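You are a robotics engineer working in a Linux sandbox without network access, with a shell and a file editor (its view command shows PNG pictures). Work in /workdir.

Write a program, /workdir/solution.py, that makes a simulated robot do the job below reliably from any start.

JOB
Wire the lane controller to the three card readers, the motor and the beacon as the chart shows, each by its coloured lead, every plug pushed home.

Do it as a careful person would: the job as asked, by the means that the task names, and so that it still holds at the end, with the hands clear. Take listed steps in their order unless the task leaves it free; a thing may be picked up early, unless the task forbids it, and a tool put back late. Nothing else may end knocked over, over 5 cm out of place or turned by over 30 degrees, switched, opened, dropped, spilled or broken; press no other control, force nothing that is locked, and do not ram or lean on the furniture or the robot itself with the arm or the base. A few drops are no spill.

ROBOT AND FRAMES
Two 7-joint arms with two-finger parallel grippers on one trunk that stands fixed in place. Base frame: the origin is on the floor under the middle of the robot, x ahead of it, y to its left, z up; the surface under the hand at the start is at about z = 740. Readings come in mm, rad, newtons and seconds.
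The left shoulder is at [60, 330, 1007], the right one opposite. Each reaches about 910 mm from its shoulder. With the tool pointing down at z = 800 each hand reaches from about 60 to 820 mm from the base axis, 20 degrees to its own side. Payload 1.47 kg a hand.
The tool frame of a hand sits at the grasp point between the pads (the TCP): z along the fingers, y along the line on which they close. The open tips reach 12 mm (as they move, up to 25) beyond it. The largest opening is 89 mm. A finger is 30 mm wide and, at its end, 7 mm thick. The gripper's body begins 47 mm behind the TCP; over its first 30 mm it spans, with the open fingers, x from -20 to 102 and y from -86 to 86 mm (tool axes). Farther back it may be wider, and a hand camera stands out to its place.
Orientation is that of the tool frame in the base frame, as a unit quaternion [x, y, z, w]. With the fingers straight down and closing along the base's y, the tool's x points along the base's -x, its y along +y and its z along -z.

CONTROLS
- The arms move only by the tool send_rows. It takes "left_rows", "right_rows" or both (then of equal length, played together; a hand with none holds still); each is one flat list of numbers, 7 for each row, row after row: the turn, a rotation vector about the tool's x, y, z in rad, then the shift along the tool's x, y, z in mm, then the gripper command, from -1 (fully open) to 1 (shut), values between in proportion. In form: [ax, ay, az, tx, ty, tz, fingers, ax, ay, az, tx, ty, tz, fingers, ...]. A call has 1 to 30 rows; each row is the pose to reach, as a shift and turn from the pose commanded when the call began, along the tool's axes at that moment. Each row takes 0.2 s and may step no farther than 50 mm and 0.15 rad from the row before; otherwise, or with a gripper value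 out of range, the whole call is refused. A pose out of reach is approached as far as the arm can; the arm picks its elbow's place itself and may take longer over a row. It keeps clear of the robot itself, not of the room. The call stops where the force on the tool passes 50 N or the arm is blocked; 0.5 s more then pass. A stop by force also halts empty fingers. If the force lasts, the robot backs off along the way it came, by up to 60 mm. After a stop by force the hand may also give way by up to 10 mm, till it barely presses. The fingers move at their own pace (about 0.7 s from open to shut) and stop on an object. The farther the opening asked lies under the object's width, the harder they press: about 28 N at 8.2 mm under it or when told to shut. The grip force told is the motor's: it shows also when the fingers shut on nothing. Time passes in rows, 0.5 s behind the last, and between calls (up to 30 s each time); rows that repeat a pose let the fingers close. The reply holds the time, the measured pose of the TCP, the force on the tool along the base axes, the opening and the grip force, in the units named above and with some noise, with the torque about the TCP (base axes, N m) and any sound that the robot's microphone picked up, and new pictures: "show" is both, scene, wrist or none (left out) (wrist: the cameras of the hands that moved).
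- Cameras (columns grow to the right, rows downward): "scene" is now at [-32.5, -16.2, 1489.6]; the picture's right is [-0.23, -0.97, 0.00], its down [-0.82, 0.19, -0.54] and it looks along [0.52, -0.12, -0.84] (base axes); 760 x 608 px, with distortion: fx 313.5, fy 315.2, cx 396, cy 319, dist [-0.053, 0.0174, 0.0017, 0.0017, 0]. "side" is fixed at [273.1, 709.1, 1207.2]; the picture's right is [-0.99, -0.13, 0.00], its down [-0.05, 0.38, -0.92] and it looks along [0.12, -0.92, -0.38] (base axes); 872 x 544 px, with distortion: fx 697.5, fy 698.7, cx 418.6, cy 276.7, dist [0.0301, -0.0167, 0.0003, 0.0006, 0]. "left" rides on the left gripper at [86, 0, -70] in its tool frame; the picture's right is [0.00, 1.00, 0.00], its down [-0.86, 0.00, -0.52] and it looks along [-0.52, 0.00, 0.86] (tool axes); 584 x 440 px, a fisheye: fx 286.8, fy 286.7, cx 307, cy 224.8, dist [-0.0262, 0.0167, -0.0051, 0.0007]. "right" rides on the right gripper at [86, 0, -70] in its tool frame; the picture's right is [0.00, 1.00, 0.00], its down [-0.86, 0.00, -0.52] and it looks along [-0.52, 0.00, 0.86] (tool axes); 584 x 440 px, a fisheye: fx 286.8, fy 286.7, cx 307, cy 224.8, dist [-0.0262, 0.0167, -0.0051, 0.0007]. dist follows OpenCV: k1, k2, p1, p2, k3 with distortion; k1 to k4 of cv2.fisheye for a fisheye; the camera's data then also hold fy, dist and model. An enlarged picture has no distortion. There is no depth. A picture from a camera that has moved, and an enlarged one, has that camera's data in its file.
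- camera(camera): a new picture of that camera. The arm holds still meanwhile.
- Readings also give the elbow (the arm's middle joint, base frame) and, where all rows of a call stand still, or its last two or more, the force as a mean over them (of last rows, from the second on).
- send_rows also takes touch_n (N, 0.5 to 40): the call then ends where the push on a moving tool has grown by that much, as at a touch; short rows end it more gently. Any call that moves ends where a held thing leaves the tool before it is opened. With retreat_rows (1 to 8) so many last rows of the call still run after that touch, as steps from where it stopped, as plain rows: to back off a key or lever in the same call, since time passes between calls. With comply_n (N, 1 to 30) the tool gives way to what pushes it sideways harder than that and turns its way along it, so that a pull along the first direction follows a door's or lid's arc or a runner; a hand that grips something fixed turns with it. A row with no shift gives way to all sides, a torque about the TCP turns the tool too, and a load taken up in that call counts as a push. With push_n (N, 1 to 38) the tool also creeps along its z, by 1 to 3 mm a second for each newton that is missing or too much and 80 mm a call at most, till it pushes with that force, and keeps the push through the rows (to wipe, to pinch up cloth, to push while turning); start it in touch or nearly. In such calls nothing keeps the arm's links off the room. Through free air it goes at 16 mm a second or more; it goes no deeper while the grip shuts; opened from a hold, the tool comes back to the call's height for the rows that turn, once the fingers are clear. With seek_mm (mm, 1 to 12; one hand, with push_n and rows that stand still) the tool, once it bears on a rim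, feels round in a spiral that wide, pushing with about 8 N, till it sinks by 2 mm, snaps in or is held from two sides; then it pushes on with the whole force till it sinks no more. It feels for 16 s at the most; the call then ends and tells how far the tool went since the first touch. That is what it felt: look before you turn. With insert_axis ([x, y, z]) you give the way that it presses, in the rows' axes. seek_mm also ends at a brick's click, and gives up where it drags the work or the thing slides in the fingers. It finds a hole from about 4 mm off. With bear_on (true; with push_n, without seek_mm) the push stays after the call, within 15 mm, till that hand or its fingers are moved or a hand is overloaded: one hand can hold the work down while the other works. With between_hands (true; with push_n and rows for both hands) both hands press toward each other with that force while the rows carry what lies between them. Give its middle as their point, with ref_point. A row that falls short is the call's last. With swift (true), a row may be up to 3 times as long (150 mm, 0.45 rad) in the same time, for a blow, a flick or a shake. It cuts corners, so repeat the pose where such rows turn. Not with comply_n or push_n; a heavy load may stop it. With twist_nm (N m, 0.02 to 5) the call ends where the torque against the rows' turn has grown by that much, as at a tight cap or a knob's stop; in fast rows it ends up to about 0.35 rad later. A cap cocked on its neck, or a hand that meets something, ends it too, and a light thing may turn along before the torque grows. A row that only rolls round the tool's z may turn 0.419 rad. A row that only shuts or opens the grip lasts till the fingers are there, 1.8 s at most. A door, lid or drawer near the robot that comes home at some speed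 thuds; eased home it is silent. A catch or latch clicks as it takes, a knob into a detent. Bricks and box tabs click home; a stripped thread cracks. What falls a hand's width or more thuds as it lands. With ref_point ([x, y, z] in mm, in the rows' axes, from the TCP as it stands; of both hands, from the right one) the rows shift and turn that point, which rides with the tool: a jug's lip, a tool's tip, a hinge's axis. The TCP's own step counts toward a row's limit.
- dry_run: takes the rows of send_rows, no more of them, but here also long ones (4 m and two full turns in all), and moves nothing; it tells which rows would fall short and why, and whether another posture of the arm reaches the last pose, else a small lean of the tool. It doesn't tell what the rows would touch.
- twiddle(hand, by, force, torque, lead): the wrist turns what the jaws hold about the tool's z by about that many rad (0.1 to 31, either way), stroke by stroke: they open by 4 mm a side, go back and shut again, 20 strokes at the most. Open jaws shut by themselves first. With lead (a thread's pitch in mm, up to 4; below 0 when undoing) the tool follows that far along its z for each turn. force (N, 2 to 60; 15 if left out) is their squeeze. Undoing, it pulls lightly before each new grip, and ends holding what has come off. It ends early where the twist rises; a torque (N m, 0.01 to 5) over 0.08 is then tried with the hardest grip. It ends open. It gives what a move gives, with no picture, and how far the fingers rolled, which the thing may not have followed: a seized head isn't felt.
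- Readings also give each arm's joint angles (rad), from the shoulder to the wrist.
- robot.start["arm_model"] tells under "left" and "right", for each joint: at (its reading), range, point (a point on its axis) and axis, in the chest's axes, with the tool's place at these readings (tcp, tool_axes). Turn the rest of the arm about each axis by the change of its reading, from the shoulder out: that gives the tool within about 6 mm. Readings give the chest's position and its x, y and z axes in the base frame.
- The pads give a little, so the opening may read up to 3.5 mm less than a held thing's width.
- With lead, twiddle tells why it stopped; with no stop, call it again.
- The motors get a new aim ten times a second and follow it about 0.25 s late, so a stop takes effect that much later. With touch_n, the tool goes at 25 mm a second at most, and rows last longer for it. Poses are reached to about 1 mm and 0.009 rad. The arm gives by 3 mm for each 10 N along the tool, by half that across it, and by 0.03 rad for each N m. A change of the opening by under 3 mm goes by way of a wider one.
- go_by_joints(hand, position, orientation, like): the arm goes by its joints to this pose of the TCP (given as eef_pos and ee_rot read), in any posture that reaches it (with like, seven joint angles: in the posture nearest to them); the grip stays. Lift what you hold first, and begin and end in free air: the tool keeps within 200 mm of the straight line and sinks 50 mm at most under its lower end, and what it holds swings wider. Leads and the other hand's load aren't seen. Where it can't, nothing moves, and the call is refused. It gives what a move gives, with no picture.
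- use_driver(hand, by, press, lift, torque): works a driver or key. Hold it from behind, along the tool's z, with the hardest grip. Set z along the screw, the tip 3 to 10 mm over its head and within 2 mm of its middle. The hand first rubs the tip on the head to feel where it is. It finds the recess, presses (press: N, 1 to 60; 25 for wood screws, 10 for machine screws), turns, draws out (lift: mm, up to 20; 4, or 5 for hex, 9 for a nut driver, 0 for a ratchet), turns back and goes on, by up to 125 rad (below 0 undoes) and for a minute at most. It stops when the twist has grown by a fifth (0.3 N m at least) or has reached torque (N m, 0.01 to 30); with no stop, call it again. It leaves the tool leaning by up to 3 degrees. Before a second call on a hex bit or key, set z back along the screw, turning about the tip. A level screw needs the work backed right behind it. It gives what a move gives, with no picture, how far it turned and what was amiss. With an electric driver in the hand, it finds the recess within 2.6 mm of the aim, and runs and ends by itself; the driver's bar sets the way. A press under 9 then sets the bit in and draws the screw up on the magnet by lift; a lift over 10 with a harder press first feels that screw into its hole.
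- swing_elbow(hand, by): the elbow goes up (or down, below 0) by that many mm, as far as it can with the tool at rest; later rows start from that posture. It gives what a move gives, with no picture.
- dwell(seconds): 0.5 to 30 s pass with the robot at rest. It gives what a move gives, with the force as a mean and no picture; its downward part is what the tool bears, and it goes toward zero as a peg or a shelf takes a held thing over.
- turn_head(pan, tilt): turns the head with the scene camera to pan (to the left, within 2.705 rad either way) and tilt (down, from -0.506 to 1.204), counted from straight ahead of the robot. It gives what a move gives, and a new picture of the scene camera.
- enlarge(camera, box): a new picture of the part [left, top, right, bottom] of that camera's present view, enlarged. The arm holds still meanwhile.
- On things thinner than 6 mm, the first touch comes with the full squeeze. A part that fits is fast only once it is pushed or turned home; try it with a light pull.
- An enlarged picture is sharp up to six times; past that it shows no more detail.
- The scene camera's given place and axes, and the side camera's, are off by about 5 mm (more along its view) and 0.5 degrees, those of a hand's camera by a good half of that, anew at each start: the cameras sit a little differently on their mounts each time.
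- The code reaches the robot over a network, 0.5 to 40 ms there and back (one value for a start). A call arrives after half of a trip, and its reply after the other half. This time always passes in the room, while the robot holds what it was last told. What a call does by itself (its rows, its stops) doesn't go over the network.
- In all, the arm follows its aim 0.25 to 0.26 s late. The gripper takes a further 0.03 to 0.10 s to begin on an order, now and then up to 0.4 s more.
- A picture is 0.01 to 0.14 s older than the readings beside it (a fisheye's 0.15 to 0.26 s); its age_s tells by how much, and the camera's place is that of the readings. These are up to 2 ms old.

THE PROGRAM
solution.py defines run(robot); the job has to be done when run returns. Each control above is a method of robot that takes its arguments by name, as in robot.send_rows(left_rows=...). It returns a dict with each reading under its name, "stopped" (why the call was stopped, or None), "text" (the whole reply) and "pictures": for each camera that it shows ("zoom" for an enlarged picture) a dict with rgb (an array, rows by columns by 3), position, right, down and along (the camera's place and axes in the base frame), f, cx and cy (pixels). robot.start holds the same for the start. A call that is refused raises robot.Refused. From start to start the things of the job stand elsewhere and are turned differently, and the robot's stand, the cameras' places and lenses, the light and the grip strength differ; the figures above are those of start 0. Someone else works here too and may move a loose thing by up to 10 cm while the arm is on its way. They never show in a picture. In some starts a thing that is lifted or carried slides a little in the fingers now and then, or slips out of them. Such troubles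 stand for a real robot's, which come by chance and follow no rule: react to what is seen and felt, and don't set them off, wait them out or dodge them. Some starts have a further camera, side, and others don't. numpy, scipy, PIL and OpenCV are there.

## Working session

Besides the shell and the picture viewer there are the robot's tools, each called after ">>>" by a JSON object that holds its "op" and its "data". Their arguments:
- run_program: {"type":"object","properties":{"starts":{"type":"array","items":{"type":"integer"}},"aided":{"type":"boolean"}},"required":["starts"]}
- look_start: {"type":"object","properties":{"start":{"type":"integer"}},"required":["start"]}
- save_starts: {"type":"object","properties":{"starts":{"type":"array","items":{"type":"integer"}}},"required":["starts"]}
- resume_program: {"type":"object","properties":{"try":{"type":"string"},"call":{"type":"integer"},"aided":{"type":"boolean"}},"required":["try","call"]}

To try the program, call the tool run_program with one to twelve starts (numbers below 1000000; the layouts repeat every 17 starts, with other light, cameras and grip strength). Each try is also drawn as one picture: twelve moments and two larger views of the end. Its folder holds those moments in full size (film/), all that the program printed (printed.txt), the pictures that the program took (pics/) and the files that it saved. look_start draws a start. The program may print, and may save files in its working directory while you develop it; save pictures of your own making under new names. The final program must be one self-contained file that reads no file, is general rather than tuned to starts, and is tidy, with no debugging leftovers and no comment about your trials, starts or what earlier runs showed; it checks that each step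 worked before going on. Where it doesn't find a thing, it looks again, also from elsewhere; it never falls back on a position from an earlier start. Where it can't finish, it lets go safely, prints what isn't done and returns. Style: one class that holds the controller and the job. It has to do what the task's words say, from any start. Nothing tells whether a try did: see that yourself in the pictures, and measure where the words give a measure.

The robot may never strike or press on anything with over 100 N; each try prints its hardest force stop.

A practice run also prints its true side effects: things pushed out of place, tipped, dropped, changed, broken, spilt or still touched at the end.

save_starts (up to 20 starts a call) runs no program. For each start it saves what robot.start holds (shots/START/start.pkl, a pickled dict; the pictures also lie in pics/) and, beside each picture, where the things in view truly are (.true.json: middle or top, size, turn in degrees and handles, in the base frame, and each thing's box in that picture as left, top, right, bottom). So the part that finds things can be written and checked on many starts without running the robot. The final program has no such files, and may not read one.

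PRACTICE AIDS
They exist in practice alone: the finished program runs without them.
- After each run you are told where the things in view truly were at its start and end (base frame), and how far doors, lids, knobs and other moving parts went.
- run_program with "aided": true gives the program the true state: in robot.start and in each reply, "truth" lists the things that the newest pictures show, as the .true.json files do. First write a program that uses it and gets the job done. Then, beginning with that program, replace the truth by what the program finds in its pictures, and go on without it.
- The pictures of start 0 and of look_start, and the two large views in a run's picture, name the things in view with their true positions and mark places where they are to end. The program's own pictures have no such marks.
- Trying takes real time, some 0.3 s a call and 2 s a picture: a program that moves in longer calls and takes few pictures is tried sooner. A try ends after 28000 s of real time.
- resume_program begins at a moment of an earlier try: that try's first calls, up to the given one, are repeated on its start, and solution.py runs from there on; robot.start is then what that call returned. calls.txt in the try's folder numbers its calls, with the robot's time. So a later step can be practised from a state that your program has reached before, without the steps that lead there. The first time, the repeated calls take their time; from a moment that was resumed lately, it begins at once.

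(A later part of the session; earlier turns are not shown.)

```bash
cd /workdir && cat src/c_look.py src/d_chart.py src/e_plugs.py
```

```text
    # ---- Looking

    @staticmethod
    def axes_of(picture):
        """A camera's axes, as columns: right, down and along its view."""
        return Rotation.from_matrix(np.transpose([picture[name] for name in ("right", "down", "along")])).as_matrix()

    def view_of(self, camera, picture, mount=None):
        """An enlarged picture with its camera's data, corrected for the way that camera is mounted."""
        mount = self.mounts[camera] if mount is None else mount
        axes = self.axes_of(picture)
        return Record(camera=camera, picture=picture, rgb=picture["rgb"], shares={}, f=picture["f"],
                      centre=np.array([picture["cx"], picture["cy"]]) - 0.5,
                      place=picture["position"] + axes @ mount[:3],
                      axes=axes @ Rotation.from_rotvec(mount[3:]).as_matrix())

    def look(self, camera, points):
        """Takes an enlarged picture that just holds some points."""
        lens = self.lenses[camera]
        if camera in HANDS:
            place, axes = self.tool(camera)
            place, axes = place + axes @ self.eyes[camera][0], axes @ self.eyes[camera][1]
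        else:
            place, axes = lens["position"], self.axes_of(lens)
        local = (np.reshape(points, (-1, 3)) - place) @ axes
        off_axis = np.arccos(unit(local)[:, 2:])
        radius = off_axis if lens.get("model") == "fisheye" else np.tan(off_axis)
        radius = radius * (1 + lens.get("dist", [0])[0] * radius ** 2)
        pixels = [lens["cx"], lens["cy"]] + lens["f"] * radius * unit(local[:, :2] + 1e-9)
        size = np.array(lens["rgb"].shape[1::-1])
        low = np.clip(pixels.min(axis=0), 0, size - 40)
        high = np.clip(pixels.max(axis=0), low + 40, size)
        reply = self.call("enlarge", camera=camera, box=[int(edge) for edge in (*low, *high)])
        return self.view_of(camera, reply["pictures"]["zoom"])

    def turn_head(self, target):
        """Turns the scene camera toward a point."""
        way = target - self.lenses["scene"]["position"]
        reply = self.call("turn_head", pan=float(np.arctan2(way[1], way[0])),
                          tilt=float(np.arctan2(-way[2], np.hypot(way[0], way[1]))))
        self.lenses["scene"] = reply["pictures"]["scene"]

    @property
    def row_axes(self):
        """The ways into the sockets, along their row to the left, and up, as rows."""
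        return np.array([heading(self.row_yaw), heading(self.row_yaw + np.pi / 2), UP])

    def around(self, point, depths, sides, heights):
        """The corners of a block, given in the axes of the socket row from a point."""
        return point + np.array(list(product(depths, sides, heights))) @ self.row_axes

    def depth(self, points):
        """How far points lie beyond the sockets' faces; below zero in front of them."""
        return (points - self.row_middle) @ self.row_axes[0]

    def side(self, points):
        """How far points lie to the left of the middle of the socket row."""
        return (points - self.row_middle) @ self.row_axes[1]

    # ---- Sockets

    def front(self, view, middle, width, height, grain):
        """The upright plane through a point as seen from the front: its grid and its grey values."""
        grid = sheet(middle, -self.row_axes[1], -UP, width, height, grain)
        return grid, flatten(view, view.rgb.mean(axis=2, dtype=np.float32), grid)

    def find_holes(self, view, middle, width, height):
        """The solid dark spots of a socket's size on an even, light ground near an upright plane."""
        grid, grey = self.front(view, middle, width, height, 0.4)
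        grey = cv2.GaussianBlur(grey, (0, 0), 1.0)
        ground = cv2.morphologyEx(grey.astype(np.uint8), cv2.MORPH_CLOSE, np.ones((45, 45), np.uint8))
        spots = []
        for share in (0.7, 0.62, 0.54, 0.46, 0.38):
            for blob in blobs(grey < share * ground, 70, 1700):
                extent = (np.ptp(blob, axis=0) + 1) * grid.grain
                misfit, kind = min((np.abs(np.log(extent / size)).max(), kind) for kind, size in HOLES.items())
                low, high = np.maximum(blob.min(axis=0) - 9, 0), blob.max(axis=0) + 10
                patch = grey[low[1]:high[1], low[0]:high[0]]
                rim = np.concatenate([patch[0], patch[-1], patch[:, 0], patch[:, -1]])
                dark = np.percentile(grey[blob[:, 1], blob[:, 0]], 30)
                if (misfit < 0.35 and dark < min(0.65 * np.median(rim), 0.8 * np.percentile(rim, 10))
                        and len(blob) > 0.95 * cv2.contourArea(cv2.convexHull(blob))):
                    spots.append((misfit, kind, on_sheet(grid, blob.mean(axis=0))))
        holes = []
        for _, kind, place in sorted(spots, key=lambda spot: spot[0]):
            if all(np.linalg.norm(place - hole.place) > 6 for hole in holes):
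                holes.append(Record(kind=kind, place=place, view=view, pixel=project(view, place)))
        return holes

    def line_up(self, holes):
        """Groups the holes that stand in one line into sockets, from left to right."""
        places = np.array([drop(hole.view, hole.place, TABLE + SOCKET_HEIGHT) for hole in holes])
        best = []
        for one, other in combinations(places, 2):
            if abs(one[1] - other[1]) < 100 + abs(one[0] - other[0]):
                continue
            members = np.flatnonzero(np.abs((places - one) @ np.cross(unit(other - one), UP)) < 5)
            sockets = []
            for index in sorted(members, key=lambda member: -places[member, 1]):
                if not sockets or np.linalg.norm(sockets[-1].place - places[index]) > 30:
                    sockets.append(Record(kind=holes[index].kind, place=places[index], sightings=[],
                                          pushed=False, wired=False, home=None))
                sockets[-1].sightings.append(holes[index])
            best = max(best, sockets, key=len)
        return best

    def find_sockets(self):
        """Finds the row of sockets with the scene camera; looks closer and wider if some are missing."""
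        holes = []
        for depths, sides, span in (([650], [350, -70, -490], 250),
                                    ([550, 750], [560, 280, 0, -280, -560], 170),
                                    ([400, 620, 840], [700, 420, 140, -140, -420, -700], 170)):
            for depth, side in product(depths, sides):
                middle = np.array([depth, side, TABLE + SOCKET_HEIGHT])
                if len(depths) > 1:
                    self.turn_head(middle)
                view = self.look("scene", self.around(middle, [-140, 140], [-span, span], [0]))
                holes += self.find_holes(view, middle, 2.6 * span, 440)
            self.sockets = self.line_up(holes)
            if len(self.sockets) == SOCKET_COUNT:
                self.fit_row()
                return
        raise Trouble(f"{len(self.sockets)} sockets were found instead of {SOCKET_COUNT}")

    def fit_row(self):
        """Notes the middle of the socket row and the way that it faces."""
        places = np.array([socket.place for socket in self.sockets])
        self.row_yaw = -np.arctan(np.polyfit(places[:, 1], places[:, 0], 1)[0])
        self.row_middle = places.mean(axis=0)

    def sight_holes(self, hand, aim, yaw, lean, slope, distance):
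        """The holes that a hand's camera sees round a point, from a given direction or one near it that is in reach."""
        for share, turn in product((1, 0.8, 0.65), SIDE[hand] * np.array([0, 0.35, -0.35])):
            pose = np.array([0, 0, 0, self.row_yaw + yaw + turn, share * lean, 0])
            sight = heading(pose[3]) * np.sin(share * slope) - UP * np.cos(share * slope)
            pose[:3] = aim - distance * sight - tool_axes(pose) @ self.eyes[hand][0]
            if self.reaches(hand, pose):
                self.approach(hand, pose)
                return self.find_holes(self.look(hand, self.around(aim, [0], [-125, 125], [-30, 35])), aim, 360, 130)
        return []

    def note_holes(self, holes):
        """Adds holes to the sightings of the sockets that they match, if the whole row is shifted to suit most."""
        pairs = [(hole, socket, way) for hole, socket in product(holes, self.sockets) if hole.kind == socket.kind
                 and np.linalg.norm(way := drop(hole.view, hole.place, socket.place[2]) - socket.place) < 70]
        agreeing = ([pair for pair in pairs if apart(pair[2], shift) < 14] for _, _, shift in pairs)
        for hole, socket, _ in max(agreeing, key=len, default=[]):
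            socket.sightings.append(hole)

    def adjust(self):
        """Fits the cameras' mounts and the sockets, in a nearly straight row, to all sightings together."""
        cameras = list(self.mounts)
        doubt = np.ravel([[5, 5, 8, 0.009, 0.009, 0.009]] + [[2.5, 2.5, 4, 0.005, 0.005, 0.005]] * 2)
        sightings = [(index, hole) for index, socket in enumerate(self.sockets) for hole in socket.sightings]
        views = {id(hole.view): hole.view for _, hole in sightings}
        rough = np.ravel([socket.place for socket in self.sockets])

        def misses(values):
            mounts, places = dict(zip(cameras, values[:18].reshape(3, 6))), values[18:].reshape(-1, 3)
            moved = {key: self.view_of(view.camera, view.picture, mounts[view.camera]) for key, view in views.items()}
            pixels = [project(moved[id(hole.view)], places[index]) - hole.pixel for index, hole in sightings]
            kinks = np.diff(np.diff(places[:, ::2], axis=0) / np.diff(places[:, 1:2], axis=0), axis=0)
            return np.concatenate([np.ravel(pixels) / 0.4, values[:18] / doubt, np.ravel(kinks) / 0.01,
                                   places[:, 2] - TABLE - SOCKET_HEIGHT])

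        fit = least_squares(misses, np.concatenate([np.zeros(18), rough]), loss="soft_l1", f_scale=2.0, x_scale="jac")
        self.mounts = dict(zip(cameras, fit.x[:18].reshape(3, 6)))
        for socket, place in zip(self.sockets, fit.x[18:].reshape(-1, 3)):
            socket.place = place
        self.fit_row()

    def measure_sockets(self):
        """Measures the sockets with both hands' cameras, which calibrates all three cameras as well."""
        for farther in (1, 1.2, 1.4):
            holes = []
            for hand in HANDS:
                row = [socket.place for socket in self.sockets[::SIDE[hand]]]
                outer, inner = (row[0] + row[2]) / 2, row[4]
                for aim, yaw, lean, slope, distance in (
                        (outer, 0.3, 0.55, 0.62, 230), (outer, -0.45, 0.85, 0.85, 235), (inner, -0.75, 0.5, 0.58, 200),
                        (inner, -0.1, 0.85, 0.8, 230), (inner, 0.35, 0.5, 0.55, 190)):
                    with suppress(Trouble):
                        holes += self.sight_holes(hand, aim, SIDE[hand] * yaw, lean, slope, distance * farther)
            self.note_holes(holes)
            self.adjust()
            seen = sum(any(hole.view.camera in HANDS for hole in socket.sightings) for socket in self.sockets)
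            if seen == SOCKET_COUNT:
                break
        if seen < SOCKET_COUNT / 2:
            raise Trouble("the hands' cameras saw too few of the sockets")
    # ---- The chart

    def labels_of(self, socket):
        """The lettering on the plate above a socket, from each picture that shows the socket."""
        views = [self.view_of(hole.view.camera, hole.view.picture) for hole in socket.sightings]
        return [lettering(-self.front(view, socket.place + 19 * UP, 54, 17, 0.25)[1]) for view in views]

    def chart_ends(self, view):
        """For each colour, the lettering at the two ends of its line on the chart."""
        lines = {}
        for colour, share in colours(view.rgb).items():
            line = max(blobs(share > 0.5), key=lambda blob: np.ptp(blob[:, 0]), default=None)
            if line is None or np.ptp(line[:, 0]) < 80:
                return {}
            across = line[:, 0]
            lines[colour] = [line[across < across.min() + 5].mean(axis=0), line[across > across.max() - 5].mean(axis=0)]
        order = sorted(lines, key=lambda colour: lines[colour][0][1])
        warp, _ = cv2.findHomography(np.reshape([lines[colour] for colour in order], (-1, 2)),
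                                     np.array([[x, 30.0 + 60 * row] for row in range(len(order)) for x in (110, 350)]))
        chart = cv2.warpPerspective(view.rgb.min(axis=2), warp, (510, 60 * len(order)))
        return {colour: [lettering(row[:, :104]), lettering(row[:, 356:])]
                for colour, row in zip(order, np.split(chart, len(order)))}

    def match_chart(self, view):
        """The two sockets of each lead, by the likeness of the chart's lettering to that on their plates."""
        ends = self.chart_ends(view)
        if not ends:
            return None
        labels = [self.labels_of(socket) for socket in self.sockets]
        likeness = np.array([[max(alike(word, label) for label in seen) for seen in labels]
                             for pair in ends.values() for word in pair])
        rows, chosen = linear_sum_assignment(-likeness)
        pairs = {colour: [self.sockets[index] for index in pair] for colour, pair in zip(ends, chosen.reshape(-1, 2))}
        if likeness[rows, chosen].mean() > 0.55 and all(one.kind == other.kind for one, other in pairs.values()):
            return pairs
        return None

    def read_chart(self):
        """Reads the chart behind the sockets; looks wider, and with the head turned to it, if that fails."""
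        for shift, span in ((0, 280), (0, 380), (180, 330), (-180, 330)):
            middle = self.around(self.row_middle, [190], [shift], [170])[0]
            if span > 300:
                self.turn_head(middle)
            pairs = self.match_chart(self.look("scene", self.around(middle, [-60, 60], [-span, span], [-140, 140])))
            if pairs:
                return pairs
        raise Trouble("the chart couldn't be read")

    # ---- Plugs

    @staticmethod
    def outline(view, kind, pose, pixels, blur):
        """How much of the coloured part of a plug at a pose each of some pixels shows."""
        axes = plug_axes(pose)
        body, relief, pin = (inside(project(view, pose[:3] + part @ axes.T), pixels, blur) for part in plug_parts(kind))
        pin_in_front = (view.place - pose[:3]) @ axes[:, 0] > PLUGS[kind].body[0]
        return np.maximum(body, relief) * (1 - pin * pin_in_front)

    @staticmethod
    def shares(view, colour):
        """How much each pixel of a view shows a lead's colour, another lead's, and anything at all."""
        if not view.shares:
            each = colours(view.rgb)
            leads = sum(each.values())
            view.shares = {name: cv2.merge([own, leads - own, np.ones_like(own)]) for name, own in each.items()}
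        return view.shares[colour]

    def sample(self, views, colour, points):
        """How much any of some views shows a lead's colour, and that of other leads, at a table of points."""
        seen = np.max([cv2.remap(self.shares(view, colour), project(view, points).astype(np.float32), None,
                                 cv2.INTER_LINEAR) for view in views], axis=0)
        return seen[..., 0], seen[..., 1]

    def patch(self, view, colour, place, grain):
        """The pixels round a place, how much they show a lead's colour, and which no other lead hides."""
        sight = unit(place - view.place)
        across = unit(np.cross(sight, view.axes[:, 1]))
        fine = sheet(place, across, np.cross(sight, across), 60, 60, grain / 3)
        shares = cv2.blur(flatten(view, self.shares(view, colour), fine), (3, 3))[1::3, 1::3].reshape(-1, 3)
        points = on_sheet(fine, np.indices(fine.size).T[1::3, 1::3].reshape(-1, 2))
        own, other, seen = shares.T
        return Record(view=view, pixels=project(view, points), own=own, known=(seen > 0.99) & (other < 0.15),
                      scale=view.f / ((place - view.place) @ view.axes[:, 2]))

    def fit_plug(self, views, colour, guess, doubt, grains):
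        """Fits a plug's outline to pictures, from a guess with a doubt for each of its six values."""
        kind, pose, free = self.wiring[colour][0].kind, np.array(guess, float), np.flatnonzero(doubt)

        def drawn(patch, blur, part=slice(None)):
            return self.outline(patch.view, kind, pose, patch.pixels[part], blur * patch.scale)

        def misses(changes, patches, grain):
            pose[free] = guess[free] + changes * doubt[free]
            return np.concatenate([changes * 0.5] + [drawn(patch, 0.8 * grain, patch.near) - patch.own[patch.near]
                                                     for patch in patches])

        changes = np.zeros(len(free))
        for grain in grains:
            patches = [self.patch(view, colour, pose[:3], grain) for view in views]
            for patch in patches:
                patch.near = patch.known & (drawn(patch, 3 * grain) > 0.05)
            changes = least_squares(misses, changes, args=(patches, grain), ftol=1e-3, max_nfev=15).x
            pose[free] = guess[free] + changes * doubt[free]
        fits = []
        for patch in patches:
            model, near = drawn(patch, 0.8 * grain), patch.known & (drawn(patch, 3) > 0.1)
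            fits.append(np.minimum(model, patch.own)[near].sum() / (np.maximum(model, patch.own)[near].sum() + 1e-6))
        return Record(colour=colour, kind=kind, pose=pose, fit=min(fits), socket=None, covered=False, flanked=False)

    def fit_either_way(self, views, colour, guess, doubt, grains):
        """Fits a plug as it was guessed and turned about, and gives the better fit."""
        fits = (self.fit_plug(views, colour, guess + [0, 0, 0, turn, 0, 0], doubt, grains) for turn in (0, np.pi))
        return max(fits, key=lambda plug: plug.fit)

    def find_plugs(self, view, colour, grid):
        """The plugs of a colour that lie on a level grid in front of the sockets, the clearest first."""
        own, other, _ = cv2.split((flatten(view, self.shares(view, colour), grid) > 0.4).astype(np.uint8))
        disc = cv2.getStructuringElement(cv2.MORPH_ELLIPSE, (int(9 / grid.grain) | 1,) * 2)
        thickness = cv2.distanceTransform(own | cv2.morphologyEx(own, cv2.MORPH_CLOSE, disc) & other, cv2.DIST_L2, 5)
        kind, plugs = self.wiring[colour][0].kind, []
        for _ in range(8):
            _, most, _, peak = cv2.minMaxLoc(thickness)
            if most * grid.grain < 5:
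                break
            core = np.argwhere(thickness > most - 1.5 / grid.grain)[:, ::-1]
            cell = core[np.linalg.norm(core - peak, axis=1) * grid.grain < 16].mean(axis=0)
            cv2.circle(thickness, np.round(cell).astype(int), int(13 / grid.grain), 0, -1)
            place = on_sheet(grid, cell)
            if self.depth(place) > 0:
                continue
            patch = self.patch(view, colour, place, 1.5)
            worth = (patch.own - 0.5) * patch.known
            guesses = [np.array([*place, yaw, 0, 0]) for yaw in np.arange(16) * np.pi / 8]
            best = max(guesses, key=lambda pose: self.outline(view, kind, pose, patch.pixels, patch.scale) @ worth)
            rough = self.fit_either_way([view], colour, best, LYING, (1.5,))
            plug = self.fit_plug([view], colour, rough.pose, LYING, (0.9,))
            new = all(apart(plug.pose, known.pose) > 11 for known in plugs)
            if new and plug.fit > 0.6 and self.depth(plug.pose[:3]) < -6:
                plugs.append(plug)
        return sorted(plugs, key=lambda plug: -plug.fit)

    def trace(self, plug, length):
        """Follows a lead from the tail of a plug, also under other leads; gives rows of x, y, z and heading."""
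        tail = plug.pose[:3] - heading(plug.pose[3]) * (PLUGS[plug.kind].body[0] + RELIEF_LENGTH)
        kinks, turns = np.linspace(-2.4, 2.4, 7), np.linspace(-0.48, 0.48, 13)
        courses = np.array([[[*tail[:2], TABLE + 3, plug.pose[3] + np.pi + kink]] for kink in kinks])
        scores = -2 * np.abs(kinks)
        for _ in range(length // TRACE_STEP):
            yaws = courses[:, -1, 3:] + turns
            places = courses[:, -1:, :3] + TRACE_STEP * heading(yaws)
            own, other = np.mean([self.sample(self.overview, plug.colour, places + shift * heading(yaws + np.pi / 2))
                                  for shift in (-1.5, 0, 1.5)], axis=0)
            gains = np.ravel(scores[:, None] + own + 0.6 * other - 2 * turns ** 2)
            ends, order = np.dstack([places, yaws]).reshape(-1, 4), np.argsort(-gains)
            _, distinct = np.unique(np.round(ends[order] / [2, 2, 1, 0.2]), axis=0, return_index=True)
            kept = order[np.sort(distinct)[:300]]
            courses, scores = np.hstack([courses[kept // len(turns)], ends[kept, None]]), gains[kept]
        return courses[0, 1:]

    def far_end(self, plug):
        """A stand-in for the unseen plug at the other end of a lead, where that lead is last seen."""
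        course = self.trace(plug, LEAD_REACH)
        own, _ = self.sample(self.overview, plug.colour, course[None, :, :3])
        x, y, _, yaw = course[np.flatnonzero(own > 0.5).max(initial=0)]
        return Record(colour=plug.colour, kind=plug.kind, pose=np.array([x, y, TABLE + 7, yaw, 0, 0]),
                      fit=0, socket=None, covered=True, flanked=True)

    def note_leads(self, view, plug):
        """Notes whether a lead covers a plug, and how much flanks it, left and right, where the fingers come down."""
        points, along, across = footprint(plug.pose[:3], plug.pose[3], np.arange(-21, 23), np.arange(-27, 28))
        own, other = self.sample([view], plug.colour, points)
        own = own * (self.outline(view, plug.kind, plug.pose, project(view, points).reshape(-1, 2),
                                  view.f / apart(view.place, plug.pose)).reshape(own.shape) < 0.02)
        on_top = np.abs(across) <= np.where(np.abs(along) < 14, 6, 2)
        flanks = [(side * across > 6) & (along < 12) for side in (1, -1)]
        plug.covered = ((other[on_top] > 0.5).sum() > 10
                        or min((own[flank & (np.abs(across) < 21)] > 0.5).sum() for flank in flanks) > 12)
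        plug.flanks = np.array([((own + other)[flank] > 0.5).sum() for flank in flanks])
        plug.flanked = plug.flanks.max() > 6

    def find_lead(self, view, colour, spot):
        """The place and heading of a lead, a little to either side of a spot where it was seen."""
        finds = []
        for aside, turn in product(np.arange(-24, 24.1, 0.5), np.linspace(-0.45, 0.45, 7)):
            place = spot[:3] + aside * heading(spot[3] + np.pi / 2)
            points, _, _ = footprint(place, spot[3] + turn, np.arange(-10, 11), np.linspace(-2, 2, 9))
            cover = self.sample([view], colour, points)[0].mean()
            finds.append(Record(cost=0.015 * abs(aside) + 0.2 * abs(turn) - cover, spot=[*place, spot[3] + turn]))
        if cheapest(finds).cost > -0.35:
            raise Trouble(f"the {colour} lead isn't where it was seen")
        return np.array(cheapest(finds).spot)

    def pinch_crowding(self, views, colour, spot, yaw, span):
        """The area of leads where fingers would come down at a spot of a lead, other than that stretch of it."""
        points, _, _ = footprint(spot[:3], yaw, np.arange(14 - span, span + 4), np.arange(-span, span + 1))
        own, other = self.sample(views, colour, points)
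        along, across = ((points - spot[:3]) @ heading(spot[3] + turn) for turn in (0, np.pi / 2))
        return int((own * (np.abs(across) > 5 + along ** 2 / 35) + other > 0.5).sum())
```

```bash
cd /workdir && cat src/f_hands.py
```

```text
    # ---- Grips

    def clears_boxes(self, pose, margin=5):
        """Whether a gripper at a pose keeps off the boxes, the things on them, the chart and the wired plugs."""
        points = pose[:3] + gripper_outline() @ tool_axes(pose).T
        depth, height = self.depth(points) + margin, points[:, 2] - TABLE
        taken = [self.side(socket.place) for socket in self.sockets if socket.wired]
        at_plug = (np.abs(self.side(points)[:, None] - taken) < 11).any(axis=1)
        return not ((depth > -45) & (height < 50) & at_plug | (depth > 0) & (height < 73)
                    | (depth > 11) & (height < 108) | (depth > 113)).any()

    def can_take(self, hand, grip, margin=5):
        """Whether a hand can look at a grip on the table and then take it, clear of the boxes and the other arm."""
        return (SIDE[hand] * grip[1] > -220 and self.depth(grip[:3]) > TABLE_FRONT and self.reaches(hand, grip)
                and self.reaches(hand, self.hover_pose(grip, 40)) and self.clears_boxes(grip, margin))

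    def hover_pose(self, grip, back):
        """A pose above a grip and so far back from it; a higher one where the boxes are near."""
        pose = shifted(grip, 62 * UP - back * heading(grip[3]))
        if not all(self.clears_boxes(shifted(pose, way * heading(grip[3]))) for way in (0, back / 2, back)):
            pose[2] = max(pose[2], TABLE + 145)
        return pose

    @staticmethod
    def hold_for(plug, lean):
        """A grip a little behind a plug's front. The fingertips stay off the table, and above a flanking lead."""
        clearance = 4.4 if plug.flanked and lean < 0.3 else 2.2
        ahead = FINGER_HALF_WIDTH * np.cos(lean) + FINGER_LENGTH * np.sin(lean) - 10
        below = FINGER_LENGTH * np.cos(lean) + FINGER_HALF_WIDTH * np.sin(lean) + clearance - PLUGS[plug.kind].body[2]
        return Record(lean=lean, offset=np.array([ahead, 0, -below]) @ tool_axes([0, 0, 0, 0, lean, 0]))

    @staticmethod
    def hand_at(plug_pose, hold):
        """The pose of a hand that has a plug at some pose."""
        pose = np.array([*plug_pose[:4], hold.lean - plug_pose[4], 0])
        return shifted(pose, -tool_axes(pose) @ hold.offset)

    @staticmethod
    def pinch_at(place, yaw, lean):
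        """The pose of a hand that has the lowest corners of its pads over a place, just off the table."""
        axes = tool_axes([*place, yaw, lean, 0])
        x, y, _ = place - axes @ [3 - FINGER_HALF_WIDTH, 0, FINGER_LENGTH]
        return np.array([x, y, TABLE + 1.1 - (gripper_outline() @ axes[2]).min(), yaw, lean, 0])

    def hold_on(self, hand, plug_pose):
        """The grip that a hand has on a plug at some pose, which the pads keep in their middle."""
        pose = self.pose(hand)
        return Record(lean=pose[4] + plug_pose[4], offset=(plug_pose[:3] - pose[:3]) @ tool_axes(pose) * [1, 0, 1])

    def held_pose(self):
        """The pose of the plug that is held."""
        pose, hold = self.pose(self.held.hand), self.held.hold
        return np.array([*(pose[:3] + tool_axes(pose) @ hold.offset), pose[3], hold.lean - pose[4], 0])

    def seat(self, socket, back=0.0, up=0.0):
        """The pose of a plug that is home in a socket, or so far back and up from there."""
        place = self.around(socket.place, [-PLUGS[socket.kind].body[0] - back], [0], [up])[0]
        return np.array([*place, self.row_yaw, 0, 0])

    def in_line(self, socket, back, up=0.0):
        """The pose of the hand that has its plug in line with a socket, so far back and up from home."""
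        return self.hand_at(self.seat(socket, back, up), self.held.hold)

    def way_home(self, socket):
        """How much farther the held plug has to go into a socket."""
        return (self.seat(socket) - self.held_pose())[:3] @ self.row_axes[0]

    # ---- Handling

    def hover(self, hand, grip, back, place, span):
        """Looks at a place with a hand that stands above a grip and so far back from it, if it reaches there."""
        self.opening[hand] = WORK_OPENING
        pose = self.hover_pose(grip, back)
        self.approach(hand, pose if self.reaches(hand, pose) else self.hover_pose(grip, min(back, 40)))
        return self.look(hand, self.around(place, [-span, span], [-span, span], [0]))

    def lower(self, hand, grip):
        """Lowers a hovering hand to a grip."""
        if not self.clears_boxes(grip, 2):
            raise Trouble(f"the {hand} hand has no room there")
        self.reach(hand, raised(grip, self.pose(hand)[2] - grip[2]), raised(grip, 22))
        self.ease(hand, grip)

    def let_go(self, hand, back=35):
        """Opens a hand a little and draws it back along its fingers."""
        self.set_fingers(hand, WORK_OPENING)
        self.move(hand, shifted(self.pose(hand), -back * self.tool(hand)[1][:, 2]), step=12, rest=0)

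    def inspect(self, hand, plug, lean):
        """Measures a plug with a hand's camera: from above, and from the front unless it is in a socket."""
        hold = self.hold_for(plug, lean)
        for back in (100, 55):
            views = [self.hover(hand, self.hand_at(plug.pose, hold), back, plug.pose[:3], 70)]
            found = self.find_plugs(views[0], plug.colour, sheet(plug.pose[:3], *self.row_axes[:2], 140, 140, 0.7))
            seen = min(found, key=lambda other: apart(other.pose, plug.pose), default=None)
            if seen and apart(seen.pose, plug.pose) < 30:
                break
        else:
            raise Trouble(f"the {plug.colour} plug isn't where it was seen")
        if not plug.socket:
            views.append(self.hover(hand, self.hand_at(seen.pose, hold), 0, seen.pose[:3], 40))
            seen = self.fit_either_way(views, plug.colour, seen.pose, PROPPED, (1.5, 0.6))
            if abs(wrap(seen.pose[3] - self.pose(hand)[3])) > 1:
                self.approach(hand, self.hover_pose(self.hand_at(seen.pose, hold), 0))
            if not TABLE + 4 < seen.pose[2] < TABLE + 25:
                raise Trouble(f"the {plug.colour} plug doesn't lie on the table")
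            if seen.pose[2] < TABLE + 10.5:
                seen.pose[[2, 4]] = TABLE + 7, 0
        self.note_leads(views[0], seen)
        return seen

    def pick(self, step):
        """Takes a plug by its body. The fingers first close just short of it, to feel for a lead between them."""
        hand, plug = step.hand, self.inspect(step.hand, step.plug, step.lean)
        if plug.covered:
            raise Trouble(f"a lead lies across the {plug.colour} plug")
        _, broad, narrow = 2 * np.array(PLUGS[plug.kind].body)
        aside = ((WORK_OPENING - broad) / 2 - 2.2) * (plug.flanks[1] - plug.flanks[0]) / (plug.flanks.sum() + 6)
        beside = shifted(plug.pose, aside * plug_axes(plug.pose)[:, 1])
        self.lower(hand, self.hand_at(beside, self.hold_for(plug, step.lean)))
        if plug.flanked and self.set_fingers(hand, broad + 1) > broad + 2:
            raise Trouble(f"a lead lies against the {plug.colour} plug")
        width = self.set_fingers(hand, 0)
        if not narrow - 1.2 < width < broad + 1.5:
            raise Trouble(f"the {hand} hand didn't get hold of the {plug.colour} plug")
        on_edge = abs(width - narrow) < abs(width - broad)
        origin = self.seat(step.socket, 130, 7 - SOCKET_HEIGHT) if step.plug.socket else plug.pose
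        self.held = Record(hand=hand, colour=plug.colour, origin=origin, on_edge=on_edge,
                           hold=self.hold_on(hand, raised(plug.pose, on_edge * (broad - narrow) / 2)))

    def carry(self, plug_pose):
        """Lifts the held plug over the wired ones and brings it to a pose, without tugging at its lead."""
        start, end = (np.array([*pose[:2], TABLE + 68, pose[3], 0, 0]) for pose in (self.held_pose(), plug_pose))
        clear = [shifted(pose, -max(self.depth(pose[:3]) + 60, 0) * self.row_axes[0]) for pose in (start, end)]
        way = [self.hand_at(pose, self.held.hold) for pose in (start, *clear, end, plug_pose)]
        tug = 5 + 2 * min(self.setbacks_at(self.held.origin), 3)
        self.reach(self.held.hand, *way, step=12, turn=0.1, touch_n=tug)

    def check_hold(self):
        """Looks whether the held plug has its bare pin ahead. A small slide in the fingers is allowed for."""
        hand, pose = self.held.hand, self.held_pose()
        view = self.look(hand, self.around(pose[:3], [-30, 30], [-30, 30], [0]))
        seen = self.fit_plug([view], self.held.colour, pose, HELD, (1.5, 0.6))
        slide = (seen.pose[:3] - pose[:3]) @ heading(pose[3])
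        pin, _, _ = footprint(seen.pose[:3], seen.pose[3], np.arange(17, 23), [-1, 0, 1])
        if seen.fit < 0.45 or not -3.5 < slide < 9 or self.sample([view], seen.colour, pin)[0].mean() > 0.5:
            raise Trouble(f"the {self.held.colour} plug doesn't sit right in the fingers")
        if abs(slide) > 1.5:
            self.held.hold = self.hold_on(hand, shifted(pose, slide * heading(pose[3])))

    def offer(self):
        """Holds a plug up in front of its lead's sockets, with its pin toward the other hand."""
        middle = np.mean([socket.place for socket in self.wiring[self.held.colour]], axis=0)
        place = self.around(middle, [-170], [-0.25 * middle[1]], [28])[0]
        level = np.array([*place, self.row_yaw - SIDE[self.held.hand] * np.pi / 2, 0, 0])
        self.carry(level)
        self.check_hold()
        tipped = level + [0, 0, 20, 0, -0.7, 0]
        self.reach(self.held.hand, self.hand_at(tipped, self.held.hold), step=12, turn=0.1, touch_n=5)

    def turn_flat(self):
        """Turns a plug that is offered on edge: the other hand twists it by its pin between the opened fingers."""
        hand, helper, colour, pose = self.held.hand, OTHER[self.held.hand], self.held.colour, self.held_pose()
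        shape = PLUGS["flat"]
        span = shape.body[0] + 3 + FINGER_LENGTH
        far, near, grip = (self.hand_at(pose, Record(lean=-np.pi / 2, offset=[0, 0, span + back]))
                           for back in (110, 20, 0))
        self.opening[helper] = WORK_OPENING
        try:
            self.travel(helper, far)
            self.reach(helper, near, step=20, rest=3)
            self.reach(helper, grip, step=4, touch_n=5)
            if abs(self.set_fingers(helper, 0) - 2 * shape.pin[2]) > 1.5:
                raise Trouble(f"the {helper} hand didn't get hold of the {colour} plug's pin")
            self.set_fingers(hand, WORK_OPENING + 4)
            self.reach(helper, *(twisted(grip, -SIDE[hand] * angle) for angle in np.linspace(0, np.pi / 2, 7)))
            place, axes = self.tool(helper)
            self.held.hold = self.hold_on(hand, np.array([*(place + span * axes[:, 2]), *pose[3:]]))
        finally:
            width = self.set_fingers(hand, 0)
            self.let_go(helper, 110)
            self.park(helper)
        if abs(width - 2 * shape.body[1]) > 1:
            raise Trouble(f"the {colour} plug wasn't turned flat")

    def push(self, socket):
        """Feels the held plug into the socket before it till it snaps, and presses it home.

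        One that doesn't go in is drawn back. One that sticks short of home is left there, to be gripped anew.
        """
        hand, colour, snaps = self.held.hand, self.held.colour, self.snaps
        for width in (4, 7):
            self.call("send_rows", **self.rows(hand, [self.pose(hand)] * 30), push_n=15, seek_mm=width,
                      insert_axis=(self.row_axes[0] @ self.tool(hand)[1]).tolist())
            short = self.way_home(socket)
            if self.snaps > snaps or short < 4.5:
                self.move(hand, *[shifted(self.pose(hand), 4 * self.row_axes[0])] * 3, self.pose(hand))
                home = self.snaps > snaps or socket.pushed and short < 1.2
                socket.pushed, socket.home, self.held = True, None if home else -np.inf, None
                if home:
                    return
                break
            back = PLUGS[socket.kind].pin[0] + 4
            drawn = shifted(self.pose(hand), (short - back) * self.row_axes[0])
            self.reach(hand, drawn, self.in_line(socket, back), step=4)
        raise Trouble(f"the {colour} plug didn't snap home")

    def wire(self, step):
        """Takes a plug to its socket and pushes it home. It comes down close to the face, to push leads aside."""
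        socket, pin = step.socket, PLUGS[step.socket.kind].pin[0]
        self.pick(step)
        if step.plug.socket:
            self.move(step.hand, self.in_line(socket, self.way_home(socket)), step=1, turn=0.04)
        else:
            if self.held.on_edge:
                self.offer()
                self.turn_flat()
            self.carry(self.seat(socket, pin + 19, 24))
            self.check_hold()
            self.ease(step.hand, self.in_line(socket, pin + 3.5, 18), self.in_line(socket, pin + 3.5))
        self.push(socket)

    def put_back(self):
        """Lays the held plug back where it lay, or else straight down."""
        try:
            self.carry(raised(self.held.origin, 1))
        except Trouble:
            pose = self.held_pose()
            pose[2] = TABLE + 8
            self.move(self.held.hand, self.hand_at(pose, self.held.hold), step=5, touch_n=5)

    def tow(self, step):
        """Pinches a lead behind a plug that can't be taken as it lies, and draws that plug to a free place."""
        hand, colour, grip = step.hand, step.plug.colour, step.pinch.grip
        eye = grip[:3] + tool_axes(grip) @ self.eyes[hand][0]
        view = self.hover(hand, grip, (eye - step.place[:3]) @ heading(grip[3]), step.place[:3], 50)
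        spot = self.find_lead(view, colour, step.place)
        grip = self.pinch_at(spot[:3], grip[3] + spot[3] - step.place[3], grip[4])
        if self.pinch_crowding([view], colour, spot, grip[3], 20) > step.pinch.crowding + 10:
            raise Trouble(f"the {colour} lead doesn't lie free where it was to be pinched")
        self.lower(hand, grip)
        if not 1.5 < self.set_fingers(hand, 0) < 6:
            raise Trouble(f"the {hand} hand didn't get hold of the {colour} lead")
        self.reach(hand, raised(grip, 20), raised(step.landing, 20), step=8, turn=0.08, touch_n=5)
        self.move(hand, raised(step.landing, 6), step=4, touch_n=4)
```

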